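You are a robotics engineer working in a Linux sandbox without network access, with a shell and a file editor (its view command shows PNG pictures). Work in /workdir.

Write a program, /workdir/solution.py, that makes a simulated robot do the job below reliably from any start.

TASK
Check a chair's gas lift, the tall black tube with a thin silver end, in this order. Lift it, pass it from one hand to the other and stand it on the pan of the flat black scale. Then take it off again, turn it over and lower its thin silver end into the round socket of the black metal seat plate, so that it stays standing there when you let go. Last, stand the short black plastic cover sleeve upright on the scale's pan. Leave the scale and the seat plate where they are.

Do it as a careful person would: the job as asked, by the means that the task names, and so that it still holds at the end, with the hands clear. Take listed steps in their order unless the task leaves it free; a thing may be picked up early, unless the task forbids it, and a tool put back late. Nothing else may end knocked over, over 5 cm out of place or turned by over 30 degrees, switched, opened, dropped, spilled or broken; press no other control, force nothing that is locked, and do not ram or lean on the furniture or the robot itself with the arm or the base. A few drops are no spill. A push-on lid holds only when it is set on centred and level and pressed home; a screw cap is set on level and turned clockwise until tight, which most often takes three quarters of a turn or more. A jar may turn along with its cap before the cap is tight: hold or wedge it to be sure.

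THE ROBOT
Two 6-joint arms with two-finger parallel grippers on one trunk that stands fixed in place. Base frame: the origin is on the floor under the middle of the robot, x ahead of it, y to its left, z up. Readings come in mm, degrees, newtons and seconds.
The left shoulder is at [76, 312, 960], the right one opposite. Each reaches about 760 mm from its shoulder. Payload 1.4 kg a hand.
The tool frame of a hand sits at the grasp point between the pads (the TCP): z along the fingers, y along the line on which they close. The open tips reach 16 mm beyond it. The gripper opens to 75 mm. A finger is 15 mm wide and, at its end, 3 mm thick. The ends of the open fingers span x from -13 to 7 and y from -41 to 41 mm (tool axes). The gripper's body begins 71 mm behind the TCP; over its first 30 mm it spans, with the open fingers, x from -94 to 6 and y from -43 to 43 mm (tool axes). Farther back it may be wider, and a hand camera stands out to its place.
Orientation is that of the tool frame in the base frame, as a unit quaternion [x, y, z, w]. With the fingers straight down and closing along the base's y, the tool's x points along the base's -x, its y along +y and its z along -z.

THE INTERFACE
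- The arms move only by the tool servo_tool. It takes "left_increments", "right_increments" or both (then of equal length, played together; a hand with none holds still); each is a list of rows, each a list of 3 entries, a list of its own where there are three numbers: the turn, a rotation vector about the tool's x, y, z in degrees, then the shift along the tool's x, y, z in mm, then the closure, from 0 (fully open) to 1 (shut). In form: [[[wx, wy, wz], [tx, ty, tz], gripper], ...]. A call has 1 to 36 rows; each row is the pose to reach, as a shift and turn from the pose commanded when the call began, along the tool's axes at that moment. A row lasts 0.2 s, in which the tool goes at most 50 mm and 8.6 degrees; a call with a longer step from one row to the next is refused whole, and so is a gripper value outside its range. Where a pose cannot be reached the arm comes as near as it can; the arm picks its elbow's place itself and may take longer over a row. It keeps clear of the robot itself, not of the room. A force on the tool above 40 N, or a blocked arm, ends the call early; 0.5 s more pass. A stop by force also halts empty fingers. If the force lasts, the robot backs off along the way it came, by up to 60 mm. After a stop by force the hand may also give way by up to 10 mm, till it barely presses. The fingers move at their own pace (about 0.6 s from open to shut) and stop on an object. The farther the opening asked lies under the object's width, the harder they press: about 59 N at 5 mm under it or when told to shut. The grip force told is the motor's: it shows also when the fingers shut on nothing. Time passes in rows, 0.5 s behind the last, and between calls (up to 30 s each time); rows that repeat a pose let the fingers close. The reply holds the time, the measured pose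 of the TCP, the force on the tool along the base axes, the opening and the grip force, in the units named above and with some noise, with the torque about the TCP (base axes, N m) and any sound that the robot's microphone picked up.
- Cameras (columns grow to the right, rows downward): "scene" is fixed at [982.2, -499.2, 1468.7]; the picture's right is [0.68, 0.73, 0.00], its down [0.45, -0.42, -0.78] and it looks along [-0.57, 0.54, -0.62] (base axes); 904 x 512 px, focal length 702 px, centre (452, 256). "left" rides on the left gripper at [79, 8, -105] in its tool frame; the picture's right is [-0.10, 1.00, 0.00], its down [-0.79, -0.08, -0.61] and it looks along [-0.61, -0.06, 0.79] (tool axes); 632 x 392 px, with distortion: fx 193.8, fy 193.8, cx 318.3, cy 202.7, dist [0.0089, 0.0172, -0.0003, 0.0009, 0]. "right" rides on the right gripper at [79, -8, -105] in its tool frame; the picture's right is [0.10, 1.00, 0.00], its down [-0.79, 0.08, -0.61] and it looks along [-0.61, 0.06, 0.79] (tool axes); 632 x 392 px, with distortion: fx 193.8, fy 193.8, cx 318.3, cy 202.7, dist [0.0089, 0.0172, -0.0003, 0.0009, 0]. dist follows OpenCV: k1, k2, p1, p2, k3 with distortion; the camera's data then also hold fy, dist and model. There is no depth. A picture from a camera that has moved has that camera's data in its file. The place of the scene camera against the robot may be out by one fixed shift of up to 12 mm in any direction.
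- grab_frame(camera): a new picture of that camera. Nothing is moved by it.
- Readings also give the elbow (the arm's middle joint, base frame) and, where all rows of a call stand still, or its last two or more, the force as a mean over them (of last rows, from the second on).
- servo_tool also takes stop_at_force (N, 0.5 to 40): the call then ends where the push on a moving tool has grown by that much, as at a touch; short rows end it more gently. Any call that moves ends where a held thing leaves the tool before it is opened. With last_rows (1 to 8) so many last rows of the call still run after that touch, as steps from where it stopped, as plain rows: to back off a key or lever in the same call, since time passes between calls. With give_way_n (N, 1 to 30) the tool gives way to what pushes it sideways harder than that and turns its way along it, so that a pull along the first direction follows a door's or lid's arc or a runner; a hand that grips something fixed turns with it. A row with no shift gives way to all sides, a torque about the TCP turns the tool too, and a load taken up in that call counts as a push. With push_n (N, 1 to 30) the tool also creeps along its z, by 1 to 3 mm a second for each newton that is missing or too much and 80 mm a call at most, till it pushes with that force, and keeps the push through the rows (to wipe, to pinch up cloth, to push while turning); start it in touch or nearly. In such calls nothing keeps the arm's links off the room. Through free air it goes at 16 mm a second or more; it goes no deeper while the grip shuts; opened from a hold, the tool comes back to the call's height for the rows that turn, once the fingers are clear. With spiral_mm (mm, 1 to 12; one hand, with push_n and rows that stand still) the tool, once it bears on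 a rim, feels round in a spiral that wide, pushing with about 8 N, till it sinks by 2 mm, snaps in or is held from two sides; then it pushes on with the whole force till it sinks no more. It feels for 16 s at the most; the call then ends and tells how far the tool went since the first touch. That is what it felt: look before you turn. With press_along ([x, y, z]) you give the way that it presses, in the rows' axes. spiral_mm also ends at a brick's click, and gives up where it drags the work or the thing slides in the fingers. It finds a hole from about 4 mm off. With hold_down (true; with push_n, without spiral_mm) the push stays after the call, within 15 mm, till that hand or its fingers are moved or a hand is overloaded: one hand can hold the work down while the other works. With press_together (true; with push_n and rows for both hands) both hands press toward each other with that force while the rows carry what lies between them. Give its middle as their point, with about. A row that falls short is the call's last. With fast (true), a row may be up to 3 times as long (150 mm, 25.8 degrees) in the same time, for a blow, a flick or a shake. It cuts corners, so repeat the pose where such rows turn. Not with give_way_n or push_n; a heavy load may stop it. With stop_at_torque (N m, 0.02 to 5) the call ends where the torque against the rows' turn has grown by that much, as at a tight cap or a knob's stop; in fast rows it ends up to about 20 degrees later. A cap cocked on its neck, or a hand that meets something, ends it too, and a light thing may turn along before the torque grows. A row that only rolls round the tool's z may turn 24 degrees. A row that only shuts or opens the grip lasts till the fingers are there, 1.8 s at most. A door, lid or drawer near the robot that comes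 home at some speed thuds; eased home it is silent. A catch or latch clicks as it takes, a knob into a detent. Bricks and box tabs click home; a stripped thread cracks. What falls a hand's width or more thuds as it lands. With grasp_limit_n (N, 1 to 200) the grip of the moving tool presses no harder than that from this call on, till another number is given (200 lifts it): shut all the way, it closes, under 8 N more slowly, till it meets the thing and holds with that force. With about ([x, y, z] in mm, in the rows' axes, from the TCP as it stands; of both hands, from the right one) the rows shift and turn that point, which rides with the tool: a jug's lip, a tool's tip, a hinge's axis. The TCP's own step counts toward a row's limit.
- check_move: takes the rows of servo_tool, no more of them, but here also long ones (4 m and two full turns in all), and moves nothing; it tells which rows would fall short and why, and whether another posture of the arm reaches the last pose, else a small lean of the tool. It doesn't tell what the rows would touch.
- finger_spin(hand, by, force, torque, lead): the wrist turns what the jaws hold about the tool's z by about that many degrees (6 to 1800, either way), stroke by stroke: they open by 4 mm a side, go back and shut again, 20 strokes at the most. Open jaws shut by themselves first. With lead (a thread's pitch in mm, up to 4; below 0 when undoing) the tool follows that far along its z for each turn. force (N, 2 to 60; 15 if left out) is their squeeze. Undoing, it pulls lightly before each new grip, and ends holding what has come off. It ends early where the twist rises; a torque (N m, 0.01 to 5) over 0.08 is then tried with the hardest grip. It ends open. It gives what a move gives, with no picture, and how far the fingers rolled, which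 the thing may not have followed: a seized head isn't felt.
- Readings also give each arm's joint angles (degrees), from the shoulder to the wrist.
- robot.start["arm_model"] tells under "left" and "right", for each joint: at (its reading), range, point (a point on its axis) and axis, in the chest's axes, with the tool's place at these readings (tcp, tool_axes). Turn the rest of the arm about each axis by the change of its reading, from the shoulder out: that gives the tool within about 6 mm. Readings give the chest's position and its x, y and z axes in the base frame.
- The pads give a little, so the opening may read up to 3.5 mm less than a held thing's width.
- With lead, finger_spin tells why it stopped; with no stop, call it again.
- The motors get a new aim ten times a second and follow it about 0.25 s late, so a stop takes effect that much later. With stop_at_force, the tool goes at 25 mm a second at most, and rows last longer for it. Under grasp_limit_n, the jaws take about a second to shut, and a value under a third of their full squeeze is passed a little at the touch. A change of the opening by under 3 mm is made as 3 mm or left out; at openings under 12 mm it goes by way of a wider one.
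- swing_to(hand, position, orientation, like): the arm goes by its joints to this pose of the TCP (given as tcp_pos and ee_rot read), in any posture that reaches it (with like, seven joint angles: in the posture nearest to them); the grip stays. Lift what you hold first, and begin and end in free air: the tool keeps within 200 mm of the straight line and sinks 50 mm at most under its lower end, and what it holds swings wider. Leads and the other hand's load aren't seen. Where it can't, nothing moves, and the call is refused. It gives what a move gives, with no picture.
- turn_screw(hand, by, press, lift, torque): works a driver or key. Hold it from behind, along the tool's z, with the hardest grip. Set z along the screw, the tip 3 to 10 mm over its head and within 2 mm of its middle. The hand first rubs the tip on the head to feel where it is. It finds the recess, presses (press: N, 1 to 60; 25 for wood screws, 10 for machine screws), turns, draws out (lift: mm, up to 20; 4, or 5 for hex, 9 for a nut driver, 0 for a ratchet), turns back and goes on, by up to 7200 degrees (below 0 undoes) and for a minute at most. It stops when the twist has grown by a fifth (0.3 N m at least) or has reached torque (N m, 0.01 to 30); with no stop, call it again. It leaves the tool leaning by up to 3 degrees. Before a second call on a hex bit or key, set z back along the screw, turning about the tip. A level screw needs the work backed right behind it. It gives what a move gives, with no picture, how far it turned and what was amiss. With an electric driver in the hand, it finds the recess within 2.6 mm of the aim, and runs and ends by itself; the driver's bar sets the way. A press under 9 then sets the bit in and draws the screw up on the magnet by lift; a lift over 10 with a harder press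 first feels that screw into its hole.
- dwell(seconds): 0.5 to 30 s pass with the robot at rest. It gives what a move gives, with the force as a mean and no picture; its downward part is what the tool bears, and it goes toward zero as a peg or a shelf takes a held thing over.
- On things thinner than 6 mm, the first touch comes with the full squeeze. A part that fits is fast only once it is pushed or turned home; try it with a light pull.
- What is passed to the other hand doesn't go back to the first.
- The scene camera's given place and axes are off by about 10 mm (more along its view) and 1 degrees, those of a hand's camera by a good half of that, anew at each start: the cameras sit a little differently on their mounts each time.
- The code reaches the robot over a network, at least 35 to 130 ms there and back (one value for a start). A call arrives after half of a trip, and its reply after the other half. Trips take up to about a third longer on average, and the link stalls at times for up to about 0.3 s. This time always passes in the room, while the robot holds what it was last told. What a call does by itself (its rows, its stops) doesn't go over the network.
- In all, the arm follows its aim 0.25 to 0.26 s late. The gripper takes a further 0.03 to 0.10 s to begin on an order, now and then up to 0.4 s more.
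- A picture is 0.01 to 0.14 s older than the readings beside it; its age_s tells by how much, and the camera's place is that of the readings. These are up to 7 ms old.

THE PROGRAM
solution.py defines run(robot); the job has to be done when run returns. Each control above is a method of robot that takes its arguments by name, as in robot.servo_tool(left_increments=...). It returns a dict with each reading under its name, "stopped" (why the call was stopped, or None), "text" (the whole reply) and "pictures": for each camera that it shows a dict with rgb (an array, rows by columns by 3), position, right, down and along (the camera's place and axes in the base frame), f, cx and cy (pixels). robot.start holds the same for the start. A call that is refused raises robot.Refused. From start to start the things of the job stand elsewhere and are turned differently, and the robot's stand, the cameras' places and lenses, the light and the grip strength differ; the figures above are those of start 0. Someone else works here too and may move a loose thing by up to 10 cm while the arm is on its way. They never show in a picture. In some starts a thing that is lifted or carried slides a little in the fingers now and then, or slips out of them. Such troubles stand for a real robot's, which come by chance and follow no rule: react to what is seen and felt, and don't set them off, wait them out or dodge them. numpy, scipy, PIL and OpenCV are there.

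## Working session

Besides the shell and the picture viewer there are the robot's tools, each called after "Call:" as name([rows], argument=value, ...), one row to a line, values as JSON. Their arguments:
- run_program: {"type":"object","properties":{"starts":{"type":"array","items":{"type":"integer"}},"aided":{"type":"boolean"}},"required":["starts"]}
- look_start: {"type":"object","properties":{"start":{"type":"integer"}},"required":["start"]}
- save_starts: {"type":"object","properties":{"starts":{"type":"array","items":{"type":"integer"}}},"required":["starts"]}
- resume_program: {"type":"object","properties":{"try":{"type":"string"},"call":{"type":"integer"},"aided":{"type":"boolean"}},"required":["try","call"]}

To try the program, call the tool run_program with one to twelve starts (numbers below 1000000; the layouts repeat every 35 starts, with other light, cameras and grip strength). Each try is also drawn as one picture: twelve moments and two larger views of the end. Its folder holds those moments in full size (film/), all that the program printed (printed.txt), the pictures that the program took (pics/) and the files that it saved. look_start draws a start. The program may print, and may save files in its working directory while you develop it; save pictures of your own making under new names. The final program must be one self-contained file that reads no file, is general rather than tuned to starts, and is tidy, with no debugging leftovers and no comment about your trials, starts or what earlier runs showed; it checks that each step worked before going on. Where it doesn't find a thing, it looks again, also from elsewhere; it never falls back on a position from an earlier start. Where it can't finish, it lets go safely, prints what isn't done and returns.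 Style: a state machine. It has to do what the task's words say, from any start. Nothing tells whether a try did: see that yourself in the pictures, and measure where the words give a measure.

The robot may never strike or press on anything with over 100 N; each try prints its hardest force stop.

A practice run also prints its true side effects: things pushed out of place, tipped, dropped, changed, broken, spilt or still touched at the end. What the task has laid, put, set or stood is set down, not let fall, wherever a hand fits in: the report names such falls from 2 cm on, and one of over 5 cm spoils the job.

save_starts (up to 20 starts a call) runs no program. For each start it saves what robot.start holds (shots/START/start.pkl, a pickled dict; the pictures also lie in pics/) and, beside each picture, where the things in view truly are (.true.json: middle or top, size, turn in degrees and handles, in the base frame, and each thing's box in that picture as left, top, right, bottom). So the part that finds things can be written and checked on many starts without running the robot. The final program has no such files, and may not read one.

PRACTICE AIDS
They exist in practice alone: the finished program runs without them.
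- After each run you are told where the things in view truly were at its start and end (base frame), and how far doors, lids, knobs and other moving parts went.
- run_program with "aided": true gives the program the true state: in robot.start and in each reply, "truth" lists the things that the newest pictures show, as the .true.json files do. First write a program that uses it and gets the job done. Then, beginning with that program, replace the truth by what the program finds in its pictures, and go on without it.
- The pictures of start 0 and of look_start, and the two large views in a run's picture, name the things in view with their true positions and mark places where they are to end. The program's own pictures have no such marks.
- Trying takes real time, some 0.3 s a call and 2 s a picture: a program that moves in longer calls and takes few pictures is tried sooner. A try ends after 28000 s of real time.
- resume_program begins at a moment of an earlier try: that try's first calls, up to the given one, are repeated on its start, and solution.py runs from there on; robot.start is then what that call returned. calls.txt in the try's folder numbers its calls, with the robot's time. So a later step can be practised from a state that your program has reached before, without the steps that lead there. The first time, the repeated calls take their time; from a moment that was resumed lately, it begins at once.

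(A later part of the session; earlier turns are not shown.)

```bash
cd /workdir && cat src/a_geom.py src/b_shapes.py src/c_vision.py
```

```text
from contextlib import suppress

import cv2
import numpy as np
from scipy.spatial.transform import Rotation

UP = np.array([0.0, 0.0, 1.0])


# ---------------------------------------------------------------- geometry

def unit(v):
    v = np.asarray(v, float)
    return v / np.maximum(np.linalg.norm(v, axis=-1, keepdims=True), 1e-12)


def rot(vec):
    """Rotation matrix of a rotation vector in degrees."""
    return cv2.Rodrigues(np.radians(np.asarray(vec, float)).reshape(3, 1))[0]


def rotvec(R):
    """Rotation vector, in degrees, of a rotation matrix."""
    return np.degrees(Rotation.from_matrix(R).as_rotvec())


def turn_about(axis, angle):
    """Rotation matrices about a base axis (0, 1, 2) for an array of angles in degrees."""
    a = np.radians(np.asarray(angle, float))
    i, j = (axis + 1) % 3, (axis + 2) % 3
    R = np.zeros(a.shape + (3, 3))
    R[..., axis, axis] = 1
    R[..., i, i] = R[..., j, j] = np.cos(a)
    R[..., j, i] = np.sin(a)
    R[..., i, j] = -np.sin(a)
    return R


def align(a, b):
    """The smallest rotation that takes direction a to direction b."""
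    a, b = unit(a), unit(b)
    c = np.cross(a, b)
    return rot(unit(c) * np.degrees(np.arctan2(np.linalg.norm(c), a @ b)))


def angle_between(a, b):
    return float(np.degrees(np.arccos(np.clip(unit(a) @ unit(b), -1, 1))))


def pose(R=None, p=None):
    T = np.eye(4)
    if R is not None:
        T[:3, :3] = R
    if p is not None:
        T[:3, 3] = p
    return T


def inverse(T):
    return pose(T[:3, :3].T, -T[:3, :3].T @ T[:3, 3])


def apply(T, points):
    return np.asarray(points, float) @ T[:3, :3].T + T[:3, 3]


def shifted(T, by):
    return pose(T[:3, :3], T[:3, 3] + by)


def turned(T, R, about):
    """T turned by R (base axes) about a point."""
    return pose(R @ T[:3, :3], about + R @ (T[:3, 3] - about))


def blend(A, B, s):
    R = A[:3, :3] @ rot(s * rotvec(A[:3, :3].T @ B[:3, :3]))
    return pose(R, A[:3, 3] + s * (B[:3, 3] - A[:3, 3]))


def gap_between(A, B):
    """Distance and angle between two poses."""
    return np.linalg.norm(A[:3, 3] - B[:3, 3]), np.linalg.norm(rotvec(A[:3, :3].T @ B[:3, :3]))


LEVEL = np.array([[0.0, 0, 1], [0, 1, 0], [-1, 0, 0]])


def tool_axes(heading, dip, roll=0.0):
    """Tool axes with the fingers toward a heading and dipped; at roll 0 the camera hangs below."""
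    return turn_about(2, heading) @ turn_about(1, dip) @ turn_about(0, roll) @ LEVEL


class Kinematics:
    """Closed-form kinematics of one arm.

    A posture is [yaw, shoulder, elbow, wrist pitch, wrist yaw, roll] in degrees; at zero the
    upper arm stands upright and the forearm and the fingers point ahead."""

    JOINTS = [0, 1, 3, 4, 5, 6]
    ZERO = np.array([0.0, 0, 90, 0, 90, 0])
    LEAST_BEND = np.radians(10)

    def __init__(self, model, chest):
        at, points, axes, ranges = (np.array(model[k], float)[self.JOINTS]
                                    for k in ("at", "point", "axis", "range"))
        T, P, A = np.eye(4), [], []
        for i in range(6):
            P.append(apply(T, points[i]))
            A.append(T[:3, :3] @ axes[i])
            T = T @ turned(np.eye(4), rot(unit(axes[i]) * (self.ZERO[i] - at[i])), points[i])
        tcp = apply(T, model["tcp"])
        self.sign = np.sign([A[0][2], A[1][1], A[2][1], A[3][1], A[4][2], A[5][0]])
        self.low, self.high = np.sort((ranges - self.ZERO[:, None]) * self.sign[:, None], axis=1).T
        self.foot = np.array([P[0][0], P[0][1], P[1][2]]) + chest
        self.out = P[1][0] - P[0][0]
        self.upper = P[2][2] - P[1][2]
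        fore = P[3] - P[2]
        self.fore = np.hypot(fore[0], fore[2])
        self.crank = np.degrees(np.arctan2(fore[2], fore[0]))
        self.wrist = P[4][0] - P[3][0]
        self.hand = np.array([P[5][2] - tcp[2], 0, tcp[0] - P[4][0]])

    def posture(self, readings):
        return (np.array(readings, float)[self.JOINTS] - self.ZERO) * self.sign

    def chain(self, q):
        """Shoulder, elbow, wrist pitch and wrist yaw points, the wrist link's axes, the tool pose."""
        q = np.asarray(q, float)
        yaw = turn_about(2, q[..., 0])
        shoulder = self.foot + yaw[..., 0] * self.out
        elbow = shoulder + (yaw @ turn_about(1, q[..., 1]))[..., 2] * self.upper
        pitch = elbow + (yaw @ turn_about(1, q[..., 1] + q[..., 2] - self.crank))[..., 0] * self.fore
        link = yaw @ turn_about(1, q[..., 1:4].sum(-1))
        centre = pitch + link[..., 0] * self.wrist
        T = np.zeros(q.shape[:-1] + (4, 4))
        T[..., :3, :3] = link @ turn_about(2, q[..., 4]) @ turn_about(0, q[..., 5]) @ LEVEL
        T[..., :3, 3] = centre + T[..., :3, :3] @ self.hand
        T[..., 3, 3] = 1
        return shoulder, elbow, pitch, centre, link, T

    def forward(self, q):
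        return self.chain(q)[-1]

    def solve(self, T):
        """Elbow-up postures for tool poses, and by how many mm each pose is out of reach."""
        R = T[..., :3, :3]
        centre = T[..., :3, 3] - R @ self.hand - self.foot
        yaw = np.degrees(np.arctan2(centre[..., 1], centre[..., 0]))
        M = turn_about(2, -yaw) @ R @ LEVEL.T
        dip = np.arctan2(-M[..., 2, 0], M[..., 0, 0])
        side = np.degrees(np.arcsin(np.clip(M[..., 1, 0], -1, 1)))
        roll = np.degrees(np.arctan2(-M[..., 1, 2], M[..., 1, 1]))
        r = np.hypot(centre[..., 0], centre[..., 1]) - self.out - self.wrist * np.cos(dip)
        h = centre[..., 2] + self.wrist * np.sin(dip)
        d = np.hypot(r, h)
        cosine = (d * d - self.upper ** 2 - self.fore ** 2) / (2 * self.upper * self.fore)
        bend = np.arccos(np.clip(cosine, -1, np.cos(self.LEAST_BEND)))
        across, along = self.fore * np.sin(bend), self.upper + self.fore * np.cos(bend)
        shoulder = np.degrees(np.arctan2(r, h) - np.arctan2(across, along))
        elbow = np.degrees(bend) - 90 + self.crank
        q = np.stack([yaw, shoulder, elbow, np.degrees(dip) - shoulder - elbow, side, roll], -1)
        return q, np.abs(d - np.hypot(across, along))

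    def slack(self, q):
        """Degrees left to the nearest joint limit."""
        return np.minimum(q - self.low, self.high - q).min(-1)


# ---------------------------------------------------------------- the parts (mm, origin under their middle)

TABLE = 715.0


def rounded_box(width, length, corner, centre=(0, 0), step=2.0):
    """Points round a rounded rectangle and their outward normals, in the plane z = 0."""
    points, normals = [], []
    half = np.array([width, length]) / 2 - corner
    for k, sign in enumerate(((1, 1), (-1, 1), (-1, -1), (1, -1))):
        a = np.radians(90 * k + np.arange(0.5, max(int(corner * 1.6 / step), 1)) * 90 / max(int(corner * 1.6 / step), 1))
        arc = np.c_[np.cos(a), np.sin(a)]
        n = np.array([-np.sin(k * np.pi / 2), np.cos(k * np.pi / 2)])
        count = max(int(2 * half[k % 2] / step), 1)
        run = (np.arange(0.5, count) * 2 * half[k % 2] / count)[:, None] * [-n[1], n[0]]
        points += [half * sign + corner * arc, half * sign + corner * n + run]
        normals += [arc, np.tile(n, (count, 1))]
    points, normals = np.concatenate(points) + centre, np.concatenate(normals)
    return np.c_[points, 0 * points[:, 0]], np.c_[normals, 0 * points[:, 0]]


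def slab_outline(rim, bottom, top, eye):
    """The silhouette of an upright prism: its lower edge where it faces the eye, else its upper."""
    points, normals = rim
    facing = ((eye - points) * normals).sum(1) > 0
    return points + np.where(facing, bottom, top)[:, None] * UP, np.cross(UP, normals), normals


def lathe_outline(profile, eye, step=2.0):
    """The silhouette of a body turned about z, from its (radius, height) corners bottom up."""
    profile = np.array(profile, float)
    runs = np.diff(profile, axis=0)
    faces = np.r_[[[0, -1]], unit(runs)[:, ::-1] * [1, -1], [[0, 1]]]
    toward, away = np.arctan2(eye[1], eye[0]), np.hypot(eye[0], eye[1])
    parts = []
    for (r, z), below, above in zip(profile, faces, faces[1:]):
        if below[0] * above[1] - below[1] * above[0] > 0.3:
            a = toward + np.arange(0, 2 * np.pi, step / r)
            radial = np.c_[np.cos(a), np.sin(a), 0 * a]
            sight = np.c_[away * np.cos(a - toward) - r, 0 * a + eye[2] - z]
            on = radial[(sight @ below) * (sight @ above) < 0]
            mean = unit(below + above)
            parts.append((r * on + z * UP, np.cross(UP, on), mean[0] * on + mean[1] * UP))
    for start, run, face in zip(profile, runs, faces[1:]):
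        cosine = (start[0] - face[1] * (eye[2] - start[1]) / max(face[0], 1e-6)) / away
        if abs(cosine) < 1 and run[1] > 2 * step:
            line = start + np.arange(step / 2, run[1], step)[:, None] / run[1] * run
            for a in toward + np.arccos(cosine) * np.array([-1, 1]):
                radial = np.array([np.cos(a), np.sin(a), 0])
                parts.append((line[:, :1] * radial + line[:, 1:] * UP,
                              np.tile(unit(run[0] * radial + run[1] * UP), (len(line), 1)), np.tile(radial, (len(line), 1))))
    return joined(parts)


def joined(parts):
    return tuple(np.concatenate(column) for column in zip(*parts))


def unhidden(outline, eye, capsules):
    """The outline without the points that have one of the capsules in front of or behind them."""
    far = eye + 2 * (outline[0] - eye)
    keep = (segment_distance(eye, far[:, None], capsules[:, :3], capsules[:, 3:6]) > capsules[:, 6]).all(1)
    return tuple(column[keep] for column in outline)


def only(outline, keep):
    return tuple(column[keep] for column in outline)


def grid_of(xs, ys, zs):
    return np.stack(np.meshgrid(xs, ys, zs), -1).reshape(-1, 3).astype(float)


class Shape:
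    """A body's outline for a given eye, capsules round its bulk, and points on its black faces.

    An outline is three arrays: points, tangents, and directions toward the brighter side."""

    capsules = np.zeros((0, 7))
    black = np.zeros((0, 3))
    slab = None
    BALANCE = 0.0
    either_way = False

    def rough_outline(self, eye):
        return self.outline(eye)


class Lift(Shape):
    name = "gas lift"
    LENGTH, TUBE, RADIUS, ROD = 290.0, 191.0, 24.8, 14.0
    WEIGHT, BALANCE, SQUEEZE = 9.3, 118.0, 200
    capsules = np.array([[0, 0, 18, 0, 0, 176, 26], [0, 0, 205, 0, 0, 280, 15.0]])
    black = grid_of([0], [0], np.arange(20, 170, 10))

    def outline(self, eye):
        tube = lathe_outline([(21.8, 0), (self.RADIUS, 30), (self.RADIUS, self.TUBE)], eye)
        return unhidden(tube, eye, np.array([[0, 0, 200, 0, 0, 280, 17.0]]))


class Rod(Shape):
    """The lift's thin end mirrors the room, so its edges may be lighter or darker."""

    either_way = True

    def outline(self, eye):
        rod = lathe_outline([(Lift.ROD, Lift.TUBE + 8), (Lift.ROD, Lift.LENGTH)], eye)
        return unhidden(only(rod, rod[0][:, 2] > Lift.TUBE + 8.5), eye, Lift.capsules[:1])


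class Cover(Shape):
    name = "cover sleeve"
    RADIUS, WALL, LENGTH = 33.3, 62.0, 77.0
    WEIGHT, BALANCE, SQUEEZE = 0.6, 35.0, 14
    capsules = np.array([[0, 0, 26, 0, 0, 51, 39.0]])
    black = grid_of([-12, 12], [-12, 12], [20, 38, 56])

    def outline(self, eye):
        return lathe_outline([(self.RADIUS, 0), (self.RADIUS, self.WALL), (27.8, self.LENGTH)], eye)


class Scale(Shape):
    name = "scale"
    HEIGHT, PAN, PAN_SIZE = 18.0, np.array([0, 18.0, 18.0]), np.array([146.0, 140.0])
    RIM = rounded_box(170, 220, 22)
    slab = np.array([85.0, 110.0, HEIGHT])
    DISPLAY = rounded_box(60, 24, 0.5, (0, -86.2))
    black = grid_of([-65, -22, 22, 65], [-55, -10, 35, 75], [18])

    def rough_outline(self, eye):
        return slab_outline(self.RIM, 0, self.HEIGHT, eye)

    def outline(self, eye):
        rim = slab_outline(self.RIM, 0, self.HEIGHT - 1, eye)
        display = slab_outline((self.DISPLAY[0], -self.DISPLAY[1]), self.HEIGHT, self.HEIGHT, eye)
        return joined([only(rim, (unit(eye - rim[0]) * rim[2]).sum(1) < -0.08), display])


class Plate(Shape):
    name = "seat plate"
    SOCKET, RIM_HEIGHT, FLOOR_HEIGHT = np.array([0, -45.0, 0]), 62.0, 31.0
    RIM = rounded_box(184, 264, 20)
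    slab = np.array([92.0, 132.0, 3.0])
    HANDLE, BORE = rounded_box(62, 32, 5, (201, -45)), rounded_box(28.02, 28.02, 14, SOCKET[:2])
    SLOTS = [rounded_box(9, 22, 0.5, (x, y)) for x in (-68, 68) for y in (-110, 110)]
    capsules = np.array([[0, 52, 38, 0, 52, 45, 35], [0, -45, 35, 0, -45, 45, 27],
                         [-18, -65, 14, -18, 65, 14, 22], [18, -65, 14, 18, 65, 14, 22],
                         [35, -45, 16, 170, -45, 30, 8], [178, -52, 33, 225, -52, 37, 11], [178, -38, 33, 225, -38, 37, 11.0]])
    black = grid_of([-75, -55, 55, 75], [-85, -15, 40, 85], [2])

    def rough_outline(self, eye):
        return slab_outline(self.RIM, 0, 2.5, eye)

    def outline(self, eye):
        slots = [slab_outline((points, -normals), 0, 2.5, eye) for points, normals in self.SLOTS]
        return joined([unhidden(joined([self.rough_outline(eye)] + slots), eye, self.capsules),
                       unhidden(slab_outline(self.HANDLE, 30, 39, eye), eye, self.capsules[[0, 1, 4]]),
                       unhidden(slab_outline(self.BORE, self.RIM_HEIGHT, self.RIM_HEIGHT, eye), eye, self.capsules[:1])])


class Chest(Shape):
    """The robot's own cross beam, in the base frame: it pins the scene camera to the robot."""

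    LOW, HIGH = np.array([-79, -432.9, 794.3]), np.array([162.5, 432.9, 858.0])

    def outline(self, eye):
        size, middle = self.HIGH - self.LOW, (self.HIGH + self.LOW) / 2
        return slab_outline(rounded_box(size[0], size[1], 1, middle[:2], step=8), self.LOW[2], self.HIGH[2], eye)


class Fingers(Shape):
    """The fingers as the hand's own camera sees them, in the tool frame."""

    INNER = np.array([[5, 0, 14.2], [-4.5, 0, 14.3], [-16.8, 0, 0.7], [-43.2, 0, -40]])
    OUTER = np.array([[6.3, 2.7, 14.2], [8.3, 6.4, -15.6], [10.3, 16.3, -45]])
    BULK = np.r_[INNER, OUTER, [[7, 0, 16], [-62, 0, -68], [12, 22, -55], [12, 24, -72], [12, 0, -72], [-50, 24, -72]]]
    BODY = grid_of([-94, 12], [-48, 48], [-104, -62])
    either_way = True

    def __init__(self, gap):
        self.gap = gap

    def sides(self, points):
        return [(points + [0, self.gap / 2, 0]) * [1, side, 1] for side in (-1, 1)]

    def outline(self, eye):
        parts = []
        for line, side in zip(self.sides(self.INNER) + self.sides(self.OUTER), (1.0, -1.0, -1.0, 1.0)):
            for a, b in zip(line, line[1:]):
                s = np.arange(0.5, np.linalg.norm(b - a), 1.3)[:, None]
                parts.append((a + s * unit(b - a), np.tile(unit(b - a), (len(s), 1)), np.tile([0, side, 0], (len(s), 1))))
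        return joined(parts)


# ---------------------------------------------------------------- fitting outlines to pictures

EDGE_BIAS = np.array([0.5, 0.15, 0.15])
WIDE_SEARCH = ((7, 1.1), (4, 0.7), (4, 0.35), (2, 0.2), (2, 0.08))


class Node:
    """A pose with a Gaussian prior, riding on a parent.
< truncated lines 372-377 >
...ent, self.shape = parent, shape
        self.reset(mean, np.zeros((6, 0)) if root is None else root)

    def reset(self, mean, root):
        self.mean, self.root = mean, root
        self.z, self.covariance = np.zeros(root.shape[1]), np.eye(root.shape[1])

    def commit(self, drift):
        """Make the fitted pose the prior, with its doubt and a drift (a root) on top."""
        variances, ways = np.linalg.eigh(self.root @ self.covariance @ self.root.T + drift @ drift.T)
        keep = variances > 1e-8
        self.reset(self.local(), ways[:, keep] * np.sqrt(variances[keep]))

    def measured(self, point, height, sigma):
        """Take in that a point which rides on this node is at some height."""
        h = self.motion(point[None])[0, 2]
        gain = self.covariance @ h / (h @ self.covariance @ h + sigma ** 2)
        self.z, self.covariance = self.z + gain * (height - point[2]), self.covariance - np.outer(gain, h @ self.covariance)

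    def local(self):
        d = self.root @ self.z
        return pose(rot(d[3:]) @ self.mean[:3, :3], self.mean[:3, 3] + d[:3])

    def world(self):
        return self.local() if self.parent is None else self.parent.world() @ self.local()

    def rides_on(self, other):
        return self is other or (self.parent is not None and self.parent.rides_on(other))

    def motion(self, points):
        """How points that ride on this node move with each of its unknowns."""
        axes = np.eye(3) if self.parent is None else self.parent.world()[:3, :3]
        shift, turn = axes @ self.root[:3], np.radians(axes @ self.root[3:])
        arm = points - self.world()[:3, 3]
        return shift + np.cross(turn.T[None], arm[:, None]).transpose(0, 2, 1)


def spread(*sigmas, about=(0, 0, 0)):
    """A prior's root from the sigmas of x, y, z and of three turns about a point; zero locks one."""
    root = np.diag(np.array(sigmas, float))
    root[:3, 3:] = np.cross(about, np.radians(root[3:, 3:]).T).T
    return root[:, np.array(sigmas) > 0]


def segment_distance(a, b, c, d):
    """Distances between segments ab and cd (broadcast)."""
    u, v, w = b - a, d - c, a - c
    uu, vv = np.maximum((u * u).sum(-1), 1e-9), np.maximum((v * v).sum(-1), 1e-9)
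    uv, uw, vw = (u * v).sum(-1), (u * w).sum(-1), (v * w).sum(-1)
    s = np.clip((uv * vw - vv * uw) / np.maximum(uu * vv - uv * uv, 1e-6), 0, 1)
    t = np.clip((uv * s + vw) / vv, 0, 1)
    s = np.clip((uv * t - uw) / uu, 0, 1)
    return np.linalg.norm(w + s[..., None] * u - t[..., None] * v, axis=-1)


def moved_capsules(T, capsules):
    """Capsules are rows of two end points and a radius."""
    return np.c_[apply(T, capsules[:, :3]), apply(T, capsules[:, 3:6]), capsules[:, 6]]


class View:
    """One picture, the node of its camera and what is known to stand in the way."""

    BINS = 24

    def __init__(self, picture, node, blockers=None):
        self.node, self.rgb = node, np.asarray(picture["rgb"])[..., :3]
        self.blockers = np.zeros((0, 7)) if blockers is None else blockers
        self.focal = np.array([picture["f"], picture.get("fy", picture["f"])], float)
        self.centre = np.array([picture["cx"], picture["cy"]], float) - 0.5
        self.dist = np.array(picture.get("dist", np.zeros(5)), float)
        grey = self.rgb.astype(np.float32) @ np.float32([0.5, 0.4, 0.1])
        self.grey, self.light = cv2.GaussianBlur(grey, (0, 0), 0.6), cv2.GaussianBlur(grey ** 2, (0, 0), 0.6)
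        self.size, self.dark = np.array(self.grey.shape[::-1]), 0.55 * np.percentile(self.grey, 70)
        self.clear = np.zeros(self.grey.shape, np.uint8)
        self.clear[3:-3, 3:-3] = 1
        self.maps = {}

    def eye(self):
        return self.node.world()[:3, 3]

    def pixels(self, local):
        """Pixels of points given in the camera's axes."""
        xy = np.clip(local[..., :2] / np.maximum(local[..., 2:], 1e-3), -4, 4)
        if self.dist.any():
            k1, k2, p1, p2, k3 = self.dist
            x, y = xy[..., 0], xy[..., 1]
            r = x * x + y * y
            xy = np.stack([x * k + 2 * p1 * x * y + p2 * (r + 2 * x * x),
                           y * k + 2 * p2 * x * y + p1 * (r + 2 * y * y)], -1)
        return np.where(local[..., 2:] > 5, xy * self.focal + self.centre, -1e4)

    def project(self, points):
        return self.pixels(apply(inverse(self.node.world()), points))

    def index(self, uv):
        ij = np.clip(np.rint(uv), 0, self.size - 1).astype(np.intp)
        return ij[..., 1], ij[..., 0]

    def frames(self, points):
        return self.clear[self.index(self.project(points))] > 0

    def sees(self, points, blockers=None):
        """Which points lie in the picture with nothing known in front of them."""
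        seen = self.frames(points)
        caps = self.blockers if blockers is None else np.r_[self.blockers, blockers]
        if len(caps) and seen.any():
            d = segment_distance(self.eye(), points[seen][:, None], caps[:, :3], caps[:, 3:6])
            seen[seen] = (d > caps[:, 6]).all(1)
        return seen

    def normals(self, points, tangents, outward):
        """Pixels of outline points and the outline's outward normals in the picture."""
        uv = self.project(points)
        t = unit(self.project(points + 0.2 * tangents) - uv)
        n = np.stack([t[..., 1], -t[..., 0]], -1)
        return uv, n * np.sign((n * (self.project(points + 0.2 * outward) - uv)).sum(-1, keepdims=True))

    def bins(self, normals):
        return np.rint(np.arctan2(normals[..., 1], normals[..., 0]) / (2 * np.pi) * self.BINS).astype(int) % self.BINS

    def edge_map(self, reach):
        """For each direction, how near each pixel is to an edge that gets brighter that way."""
        if reach not in self.maps:
            level = np.log(cv2.GaussianBlur(self.grey, (0, 0), 0.7) + 25)
            gx, gy = (cv2.Sobel(level, cv2.CV_32F, *d) / 8 for d in ((1, 0), (0, 1)))
            size = np.hypot(gx, gy) + 1e-6
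            strength = size ** 2 / (size ** 2 + 0.07 ** 2)
            disc = cv2.getStructuringElement(cv2.MORPH_ELLIPSE, (2 * reach - 1,) * 2)
            layers = []
            for a in np.arange(self.BINS) * 2 * np.pi / self.BINS:
                match = np.exp(14 * ((gx * np.float32(np.cos(a)) + gy * np.float32(np.sin(a))) / size - 1))
                layer = cv2.dilate(cv2.GaussianBlur(strength * match, (0, 0), 0.8), disc)
                layers.append((cv2.GaussianBlur(layer, (0, 0), 0.6 * reach) * 255).astype(np.uint8) * self.clear)
            self.maps[reach] = np.array(layers)
        return self.maps[reach]

    def find_edges(self, uv, n, reach, either=False):
        """Offsets along the normals to the likeliest edge within reach, and how clear each is."""
        steps = np.arange(-reach - 1, reach + 1.1, 0.5)
        line = uv[:, None] + steps[:, None] * n[:, None]
        side = np.stack([-n[:, 1], n[:, 0]], -1)[:, None]
        profile = sum(cv2.remap(self.light, (line + k * side).astype(np.float32), None, cv2.INTER_LINEAR,
                                borderMode=cv2.BORDER_REPLICATE) for k in (-1, 0, 1)) / 3
        slope = profile[:, 2:] - profile[:, :-2]
        slope = np.abs(slope) if either else slope
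        contrast = 0.6 * slope / (profile[:, 1:-1] + 1500)
        mid = slope[:, 1:-1]
        peak = (mid >= slope[:, :-2]) & (mid > slope[:, 2:]) & (mid > 0)
        clarity = contrast[:, 1:-1] ** 2 / (contrast[:, 1:-1] ** 2 + 0.07 ** 2) * peak
        best = (clarity * np.exp(-0.4 * (steps[2:-2] / reach) ** 2)).argmax(1)
        i = np.arange(len(uv))
        a, b, c = slope[i, best], slope[i, best + 1], slope[i, best + 2]
        fine = np.clip(0.5 * (a - c) / np.minimum(a - 2 * b + c, -1e-6), -0.5, 0.5)
        return steps[2:-2][best] + 0.5 * fine, clarity[i, best]


class Sighting:
    """The outline of one body in one view."""

    def __init__(self, view, body, others=()):
        self.view, self.body, self.others = view, body, others

    def trace(self):
        """Work out which outline points should show, about two pixels apart."""
        view, T = self.view, self.body.world()
        local, tangents, outward = self.body.shape.outline(apply(inverse(T), view.eye()))
        points, tangents = apply(T, local), tangents @ T[:3, :3].T
        uv, n = view.normals(points, tangents, outward @ T[:3, :3].T)
        if isinstance(self.body.shape, Fingers):
            keep = np.ones(len(uv), bool)
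        else:
            keep = view.sees(points, np.concatenate(
                [np.zeros((0, 7))] + [moved_capsules(o.world(), o.shape.capsules) for o in self.others]))
        cells = (np.floor(uv / 2.5) @ [1, 4096]) * 8 + view.bins(n) // 4
        keep &= np.isin(np.arange(len(uv)), np.unique(cells, return_index=True)[1])
        self.local, self.uv, self.n = local[keep], uv[keep], n[keep]
        return len(self.local)

    def measure(self, reach):
        self.edge, self.clarity = np.zeros((0, 2)), np.zeros(0)
        if self.trace():
            offset, self.clarity = self.view.find_edges(self.uv, self.n, reach, self.body.shape.either_way)
            self.edge = self.uv + offset[:, None] * self.n

    def flow(self, nodes):
        """Pixels of the outline points and how they move with the unknowns of the nodes."""
        points = apply(self.body.world(), self.local)
        uv = self.view.project(points[None] + 0.1 * np.eye(4, 3, -1)[:, None])
        slope = (uv[1:] - uv[0]).transpose(1, 2, 0) / 0.1
        parts = [(int(self.body.rides_on(k)) - int(self.view.node.rides_on(k))) for k in nodes]
        return uv[0], np.concatenate([sign * slope @ k.motion(points) if sign else np.zeros((len(points), 2, len(k.z)))
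                                      for sign, k in zip(parts, nodes)], 2)

    def support(self):
        """How many outline points lie on an edge, how many should show, and how many are lost in the dark."""
        self.measure(2)
        hits = np.minimum(self.clarity * 2, 1) * np.exp(-0.5 * ((self.edge - self.uv) ** 2).sum(1) / 0.8 ** 2)
        sides = [self.view.grey[self.view.index(self.uv + step * self.n)] for step in (-3, 3)]
        return hits.sum(), len(hits), (1 - hits) @ (np.maximum(*sides) < self.view.dark)


def support(sightings):
    return np.sum([s.support() for s in sightings], axis=0)


def advance(nodes, step):
    for node in nodes:
        node.z, step = node.z + step[:len(node.z)], step[len(node.z):]


def refine(sightings, nodes, reaches=(5, 3, 2, 2)):
    """Pull the nodes onto the edges; each is left with the covariance of its unknowns.

    A whole outline may look swollen or shifted by a part of a pixel, and that is allowed for."""
    for reach in reaches:
        for s in sightings:
            s.measure(reach)
        for _ in range(3):
            z = np.concatenate([k.z for k in nodes])
            H, g = np.eye(len(z)), -z
            for s in sightings:
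                if len(s.local):
                    uv, flow = s.flow(nodes)
                    J, miss = np.einsum("ni,nik->nk", s.n, flow), ((s.edge - uv) * s.n).sum(1)
                    w = s.clarity / (1 + (miss / (0.35 * reach)) ** 2) ** 2 / (0.35 * reach) ** 2
                    bias = EDGE_BIAS * np.c_[np.ones(len(w)), s.n]
                    both = np.c_[J, miss].T * w
                    sums = both @ np.c_[J, miss] - both @ bias @ np.linalg.solve((bias.T * w) @ bias + np.eye(3), (both @ bias).T)
                    H, g = H + sums[:-1, :-1], g + sums[:-1, -1]
            advance(nodes, np.linalg.solve(H, g))
    covariance, ends = np.linalg.inv(H), np.cumsum([len(k.z) for k in nodes])
    for node, end in zip(nodes, ends):
        node.covariance = covariance[end - len(node.z):end, end - len(node.z):end]


def search(sightings, nodes, rounds=((4, 1.0), (4, 0.45), (2, 0.25), (2, 0.1)), tries=2500):
    """Look through the nodes' priors for where the outlines lie best on edges."""
    random = np.random.default_rng(0)
    for reach, width in rounds:
        live = [s for s in sightings if s.trace()]
        if not live:
            return
        z = np.concatenate([k.z for k in nodes])
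        steps = random.normal(size=(tries, len(z))) * width * random.uniform(0.3, 1.3, (tries, 1))
        steps[0] = 0
        score = -0.5 * ((z + steps) ** 2).sum(1)
        for s in live:
            stride = len(s.local) // 90 + 1
            uv, flow = (a[::stride] for a in s.flow(nodes))
            rows, cols = s.view.index(uv + (flow @ steps.T).transpose(2, 0, 1))
            score += s.view.edge_map(reach)[s.view.bins(s.n[::stride]), rows, cols].sum(1) * stride / 255
        advance(nodes, steps[score.argmax()])


def blackness(view, body):
    """The share of a body's black faces that is clearly darker than the table round it."""
    T = body.world()
    points = apply(T, body.shape.black)
    points = points[view.sees(points)]
    ring = turn_about(2, np.arange(0, 360, 10))[:, :, 0] * np.tile([120, 200], 18)[:, None] + [T[0, 3], T[1, 3], TABLE]
    ring = ring[view.sees(ring)]
    if len(points) == 0 or len(ring) == 0:
        return 0.0
    table = np.percentile(view.grey[view.index(view.project(ring))], 65)
    return float(np.mean(view.grey[view.index(view.project(points))] < 0.7 * table))


def scan(view, shape, rests, area, ground, count=8, step=8.0, tile=128.0):
    """The places where the shape's outline best meets edges.

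    rests are the poses to try at each spot; ground gives the spots' heights, nan where there is no room."""
    to_camera, edges, found = inverse(view.node.world()), view.edge_map(4), []
    offsets = grid_of(*[np.arange(-tile / 2, tile / 2, step)] * 2, [0])
    for centre in grid_of(np.arange(area[0], area[1], tile) + tile / 2, np.arange(area[2], area[3], tile) + tile / 2, [TABLE]):
        rise = ground(centre + offsets) - TABLE
        spots = (offsets + rise[:, None] * UP)[np.isfinite(rise)]
        if len(spots) == 0 or not view.sees(centre + 1.5 * offsets[::7] + 20 * UP).any():
            continue
        for rest in rests:
            T = shifted(rest, centre)
            outline = shape.rough_outline(apply(inverse(T), view.eye()))
            points, tangents, outward = only(outline, np.linspace(0, len(outline[0]) - 1, 40).astype(int))
            points = apply(T, points)
            bins = view.bins(view.normals(points, tangents @ T[:3, :3].T, outward @ T[:3, :3].T)[1])
            local = apply(to_camera, points).astype(np.float32) + (spots @ to_camera[:3, :3].T).astype(np.float32)[:, None]
            rows, cols = view.index(view.pixels(local))
            score = edges[bins, rows, cols].sum(1) / np.maximum(view.clear[rows, cols].sum(1), 28)
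            found.append((score.max(), shifted(T, spots[score.argmax()])))
    best = []
    for _, T in sorted(found, key=lambda f: -f[0]):
        if all(d > 30 or a > 20 for d, a in (gap_between(T, B) for B in best)):
            best.append(T)
        if len(best) == count:
            break
    return best
```

```bash
cd /workdir && cat src/d_arm.py && sed -n 1,20p src/c_vision.py
```

```text
# ---------------------------------------------------------------- the arms

class Trouble(Exception):
    """A step did not go as it should."""


MISHAPS = (Trouble, ArithmeticError, LookupError, ValueError)


def camera_pose(picture):
    axes = np.column_stack([picture["right"], picture["down"], picture["along"]])
    return pose(Rotation.from_matrix(axes).as_matrix(), picture["position"])


def between(a, b, step=2.5):
    return np.linspace(a, b, int(np.abs(b - a).max() / step) + 2)


def eased(poses, mm, degrees):
    """Indices into a dense list of poses that make rows with a gentle start and a creeping stop."""
    steps = np.array([gap_between(a, b) for a, b in zip(poses, poses[1:])]) / [mm, degrees]
    way, marks = np.r_[0, np.cumsum(np.linalg.norm(steps, axis=1) + 1e-6)], [0.0]
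    while marks[-1] < way[-1]:
        marks.append(marks[-1] + np.clip(min(len(marks) / 3, 0.3 * (way[-1] - marks[-1])), 0.07, 1))
    return np.interp(marks[1:], way, np.arange(len(way)))


def play(commands, **options):
    """Send equally long lists of commanded postures, one for each arm that is to move, and come to rest."""
    arms = list(commands)
    commands = {arm: np.clip(np.r_[c, [c[-1]] * 2], arm.kin.low + 0.3, arm.kin.high - 0.3) for arm, c in commands.items()}
    for first in range(0, len(commands[arms[0]]), 36):
        chunks = {arm: commands[arm][first:first + 36] for arm in arms}
        rows = {arm.name + "_increments": arm.rows(chunks[arm]) for arm in arms}
        try:
            reply = arms[0].robot.servo_tool(**rows, **options)
        except arms[0].robot.Refused as refusal:
            raise Trouble(f"a move was refused: {refusal}")
        for arm in (arms[0], arms[0].other):
            arm.read(reply)
        for arm in arms:
            arm.aim = arm.q if reply["stopped"] else chunks[arm][-1]
        if reply["stopped"]:
            raise Trouble(reply["stopped"])


class Arm:
    """One arm: what it reads, what it was told, and where its hand truly is.

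    The true hand is the read posture plus an error in each joint, a shift of the whole and a
    small turn of the tool; these twelve errors are learnt from the pictures. They tend to cancel
    where the hand points down in front of the shoulder. The joints are springs with friction, so
    a command has to lead its posture; each joint's law for that is learnt from the moves."""

    HAND_DOWN = np.array([0, 10, -5, 85, 0, 0.0])
    FIRST_DOUBT = np.array([0.7, 0.7, 0.9, 3.0, 1.8, 2.0, 3.0, 3.0, 3.0, 0.4, 0.4, 0.4])
    PLAY = np.array([0.2, 0.25, 0.25, 0.6, 0.6, 0.6, 0.9, 0.9, 0.9, 0.15, 0.15, 0.15])
    STIFFNESS = np.array([80.0, 80, 80, 10, 10, 10])
    FRICTION = np.array([0.22, 0.6, 0.45, 0.4, 0.4, 0.3])
    RUN_UP = np.array([0.35, 0.3, 0.5, 0.6, 0.6, 0.6])
    TREMOR = np.array([0.5, -1.2, 0.9, -1.0, 1.0, 1.0])

    def __init__(self, robot, name):
        self.robot, self.name, self.other = robot, name, None
        self.kin = Kinematics(robot.start["arm_model"][name], np.array(robot.start["chest position"]))
        root = np.diag(self.FIRST_DOUBT)
        root[6:9, :6] = -self.twists(self.HAND_DOWN)[:3] * self.FIRST_DOUBT[:6]
        self.error, self.doubt = np.zeros(12), root @ root.T
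        self.law = np.c_[np.ones(6), self.FRICTION, np.full(6, 0.04), np.zeros(6)]
        self.law_doubt = np.tile(np.diag([0.08, 0.1, 0.03, 0.2]) ** 2, (6, 1, 1))
        self.closure, self.load, self.bearing, self.sample_view = 0.0, None, 0.0, None
        self.hand = Node(np.eye(4))
        self.read(robot.start)
        self.aim, self.seen_at = self.q, self.q
        self.nominal_mount = inverse(self.hand.world()) @ camera_pose(robot.start["pictures"][name])
        self.mount = Node(self.nominal_mount, spread(4.5, 4.5, 5.5, 0.35, 0.35, 0.35), self.hand)

    def read(self, reply):
        self.gap = reply[self.name + "_finger_gap"]
        q = self.kin.posture(reply[self.name + "_joint angles"])
        J = self.twists(q)[:3]
        self.q = q + J.T @ np.linalg.solve(J @ J.T + 4 * np.eye(3), reply[self.name + "_tcp_pos"] - self.kin.forward(q)[:3, 3])
        self.place_hand()

    # -- where the hand truly is

    def twists(self, q, point=(0, 0, 0)):
        """The shift of a point of the tool, and the tool's turn, for one degree of each joint."""
        shoulder, elbow, pitch, centre, link, T = self.kin.chain(q)
        axes = np.stack([0 * elbow + UP] + [link[..., 1]] * 3 + [link[..., 2], T[..., :3, 2]], -2)
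        pivots = np.stack([0 * elbow + self.kin.foot, shoulder, elbow, pitch, centre, centre], -2)
        at = T[..., :3, 3] + T[..., :3, :3] @ np.asarray(point, float)
        return np.swapaxes(np.concatenate([np.radians(np.cross(axes, at[..., None, :] - pivots)), axes], -1), -1, -2)

    def pose_at(self, q):
        """Where the hand truly is at read postures."""
        return pose(None, self.error[6:9]) @ self.kin.forward(q + self.error[:6]) @ pose(rot(self.error[9:]))

    def posture_for(self, T):
        """The read postures that truly put the hand at T, and by how much they are out of reach."""
        q, short = self.kin.solve(pose(None, -self.error[6:9]) @ T @ pose(rot(-self.error[9:])))
        return q - self.error[:6], short

    def place_hand(self):
        T = self.pose_at(self.q)
        self.doubt_root = np.linalg.cholesky(self.doubt)
        ways = np.c_[self.twists(self.q + self.error[:6]), np.eye(6, 3), np.r_[np.zeros((3, 3)), T[:3, :3]]]
        self.hand.reset(T, ways @ self.doubt_root)

    def loosen(self, share):
        self.doubt = self.doubt + np.diag((share * self.PLAY) ** 2)
        self.place_hand()

    def before_looking(self):
        moved = np.abs(self.q - self.seen_at).max()
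        self.loosen(min(0.05 + 0.25 * min(moved, 1) + moved / 40, 1.3))
        self.seen_at = self.q

    def after_looking(self):
        """Take over what was found out about the hand."""
        T = self.hand.world()
        self.error = self.error + self.doubt_root @ self.hand.z
        self.doubt = self.doubt_root @ self.hand.covariance @ self.doubt_root.T + 1e-6 * np.eye(12)
        bare = self.kin.forward(self.q + self.error[:6])
        self.error[6:] = np.r_[T[:3, 3] - bare[:3, 3], rotvec(bare[:3, :3].T @ T[:3, :3])]
        self.place_hand()

    # -- bulk

    def hand_capsules(self, gap=None):
        """The fingers (first four), the gripper's body and the camera, in the tool frame."""
        y = (self.gap if gap is None else gap) / 2
        eye = self.nominal_mount[:3, 3] + [5, 0, -7]
        fingers = [[1, s * (y + 2), 10, 1, s * (y + 10), -52, 6] for s in (-1, 1)]
        fingers += [[-6, s * (y + 2), 9, -52, s * (y + 10), -58, 7] for s in (-1, 1)]
        wide = max(y + 8, 30)
        return np.array(fingers + [[x, -wide, -88, x, wide, -88, 18] for x in (-10, -44, -78)]
                        + [[-44, 0, -115, -44, 0, -160, 33], [-20, 0, -150, *eye, 7], [*eye, *eye, 15]])

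    def capsules(self, q, gap=None, load=None):
        """Capsules round the arm at read postures: five links, the hand, then a load (shape, grip)."""
        shoulder, elbow, pitch, centre, link, _ = self.kin.chain(q + self.error[:6])
        pitch, centre = pitch + self.error[6:9], centre + self.error[6:9]
        crank = elbow + 45 * unit(np.cross(pitch - elbow, link[..., 1])) + 0.1 * (pitch - elbow)
        links = [(shoulder - 70 * UP, shoulder, 45), (shoulder, elbow, 45), (crank, pitch, 42), (pitch, centre, 36),
                 (centre, centre + 45 * link[..., 2], 33)]
        links = np.stack([np.concatenate([a, b, np.full(a.shape[:-1] + (1,), r)], -1) for a, b, r in links], -2)
        parts = self.hand_capsules(gap)
        if load is not None:
            parts = np.r_[parts, moved_capsules(load[1], load[0].capsules)]
        T = self.pose_at(q)
        ends = [np.einsum("...ij,kj->...ki", T[..., :3, :3], parts[:, k:k + 3]) + T[..., None, :3, 3] for k in (0, 3)]
        return np.concatenate([links, np.concatenate(ends + [0 * ends[0][..., :1] + parts[:, 6:]], -1)], -2)

    def carried(self):
        return None if self.load is None else (self.load.shape, self.load.local())

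    def holds(self):
        return self.closure > 0 and self.gap > 12

    # -- moving

    def sag(self, q, load):
        """The degrees by which each joint's command has to lead to bear a load (shape, grip)."""
        if load is None:
            return np.zeros(np.shape(q))
        rise = self.twists(q + self.error[:6], apply(load[1], load[0].BALANCE * UP))[..., 2, :]
        return np.degrees(np.degrees(rise) / 1000 * load[0].WEIGHT / self.STIFFNESS)

    def terms(self, q, way):
        sag = self.sag(q, self.carried()) * self.bearing
        return np.stack([sag, 0 * sag + way, np.abs(sag) * way, 0 * sag + 1], -1)

    def command(self, q, way=0.0):
        """The commands that hold postures, with the borne share of the load, when reached going one way."""
        return q + (self.terms(q, way) * self.law).sum(-1)

    def learn(self, way, noise, moved):
        """Bring the joints' laws into line with where a move through free air came to rest."""
        miss = self.aim - self.command(self.q, way)
        if np.abs(miss).max() < 2.0:
            self.law_doubt = self.law_doubt + np.diag([0, 0.3, 0, 1]) ** 2 * (0.08 + min(moved / 80, 0.25)) ** 2
            h = self.terms(self.q, way)
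            spread_h = np.einsum("jab,jb->ja", self.law_doubt, h)
            gain = spread_h / ((h * spread_h).sum(1) + noise ** 2)[:, None]
            self.law = self.law + gain * miss[:, None]
            self.law[:, 1:3] = np.maximum(self.law[:, 1:3], [0.05, 0])
            self.law_doubt = self.law_doubt - gain[:, :, None] * spread_h[:, None, :]

    def rows(self, commands):
        steps = inverse(self.kin.forward(self.aim)) @ self.kin.forward(commands)
        return [[rotvec(step[:3, :3]).tolist(), step[:3, 3].tolist(), self.closure] for step in steps]

    def follow(self, path, mm=28.0, degrees=5.5, free=True):
        """Go through read postures; free says that nothing is touched on the way."""
        corners = np.r_[[self.q], path]
        dense = np.concatenate([[self.q]] + [between(a, b, 1.0)[1:] for a, b in zip(corners, corners[1:])])
        resting, anchor = self.command(self.q), self.q
        ways = [np.clip((self.aim - resting) / (self.command(self.q, 1.0) - resting), -1, 1)]
        for q in dense[1:]:
            moves = np.abs(q - anchor) > 0.04
            ways.append(np.where(moves, np.sign(q - anchor), ways[-1]))
            anchor = np.where(moves, q, anchor)
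        commands = np.r_[[self.aim], self.command(dense[1:], np.array(ways[1:]))]
        at = eased(self.kin.forward(commands), mm, degrees)
        play({self: np.column_stack([np.interp(at, np.arange(len(dense)), column) for column in commands.T])})
        if free:
            moved = np.abs(self.q - dense[0])
            self.learn(ways[-1], np.where(moved > 0.1, 0.03 + mm / 250, 0.2), moved.max())

    def line(self, T, mm=16.0, free=True):
        """Bring the hand straight to a pose."""
        here = self.hand.world()
        path = self.posture_for(np.array([blend(here, T, s) for s in np.linspace(0, 1, 13)[1:]]))[0]
        if np.abs(np.diff(np.r_[[self.q], path], axis=0)).max() > 18 or self.kin.slack(path).min() < -3:
            raise Trouble(f"the {self.name} arm can't go straight on")
        self.follow(path, mm, mm / 5, free)

    def run_up(self, start, end):
        """Come to a posture from beyond another, with every joint going one way: that repeats best."""
        self.follow([start - self.RUN_UP * np.where(end - start > -0.15, 1, -1), end], 7.0, 1.4)

    def go_on(self, start, end, count=20):
        """Carry the last move on, slowly, by the step between two postures."""
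        play({self: np.linspace(self.aim, self.aim + self.command(end) - self.command(start), count + 1)[1:]})

    def tremble(self, count=10):
        """A dying tremor, which frees what sticks."""
        s = np.arange(count + 1)[:, None]
        play({self: self.aim + self.TREMOR * (-1) ** s * (1 - s / count)})

    def shift_load(self, bearing, T=None, count=7):
        """Commands that take up or give off the load's weight, with the hand where it is or at T."""
        self.bearing = bearing
        self.loosen(1.0)
        return np.linspace(self.aim, self.command(self.q if T is None else self.posture_for(T)[0]), count + 1)[1:]

    def wait(self, rows, **options):
        play({self: np.array([self.aim] * rows)}, **options)

    def grip(self, closure, **options):
        self.closure = closure
        self.wait(4, **options)


# ---------------------------------------------------------------- fitting outlines to pictures

EDGE_BIAS = np.array([0.5, 0.15, 0.15])
WIDE_SEARCH = ((7, 1.1), (4, 0.7), (4, 0.35), (2, 0.2), (2, 0.08))


class Node:
    """A pose with a Gaussian prior, riding on a parent.

    The columns of root are the one-sigma ways it may deviate: a shift in mm, then a turn in
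    degrees about its own origin, both in the parent's axes."""

    def __init__(self, mean, root=None, parent=None, shape=None):
        self.parent, self.shape = parent, shape
        self.reset(mean, np.zeros((6, 0)) if root is None else root)

    def reset(self, mean, root):
        self.mean, self.root = mean, root
```

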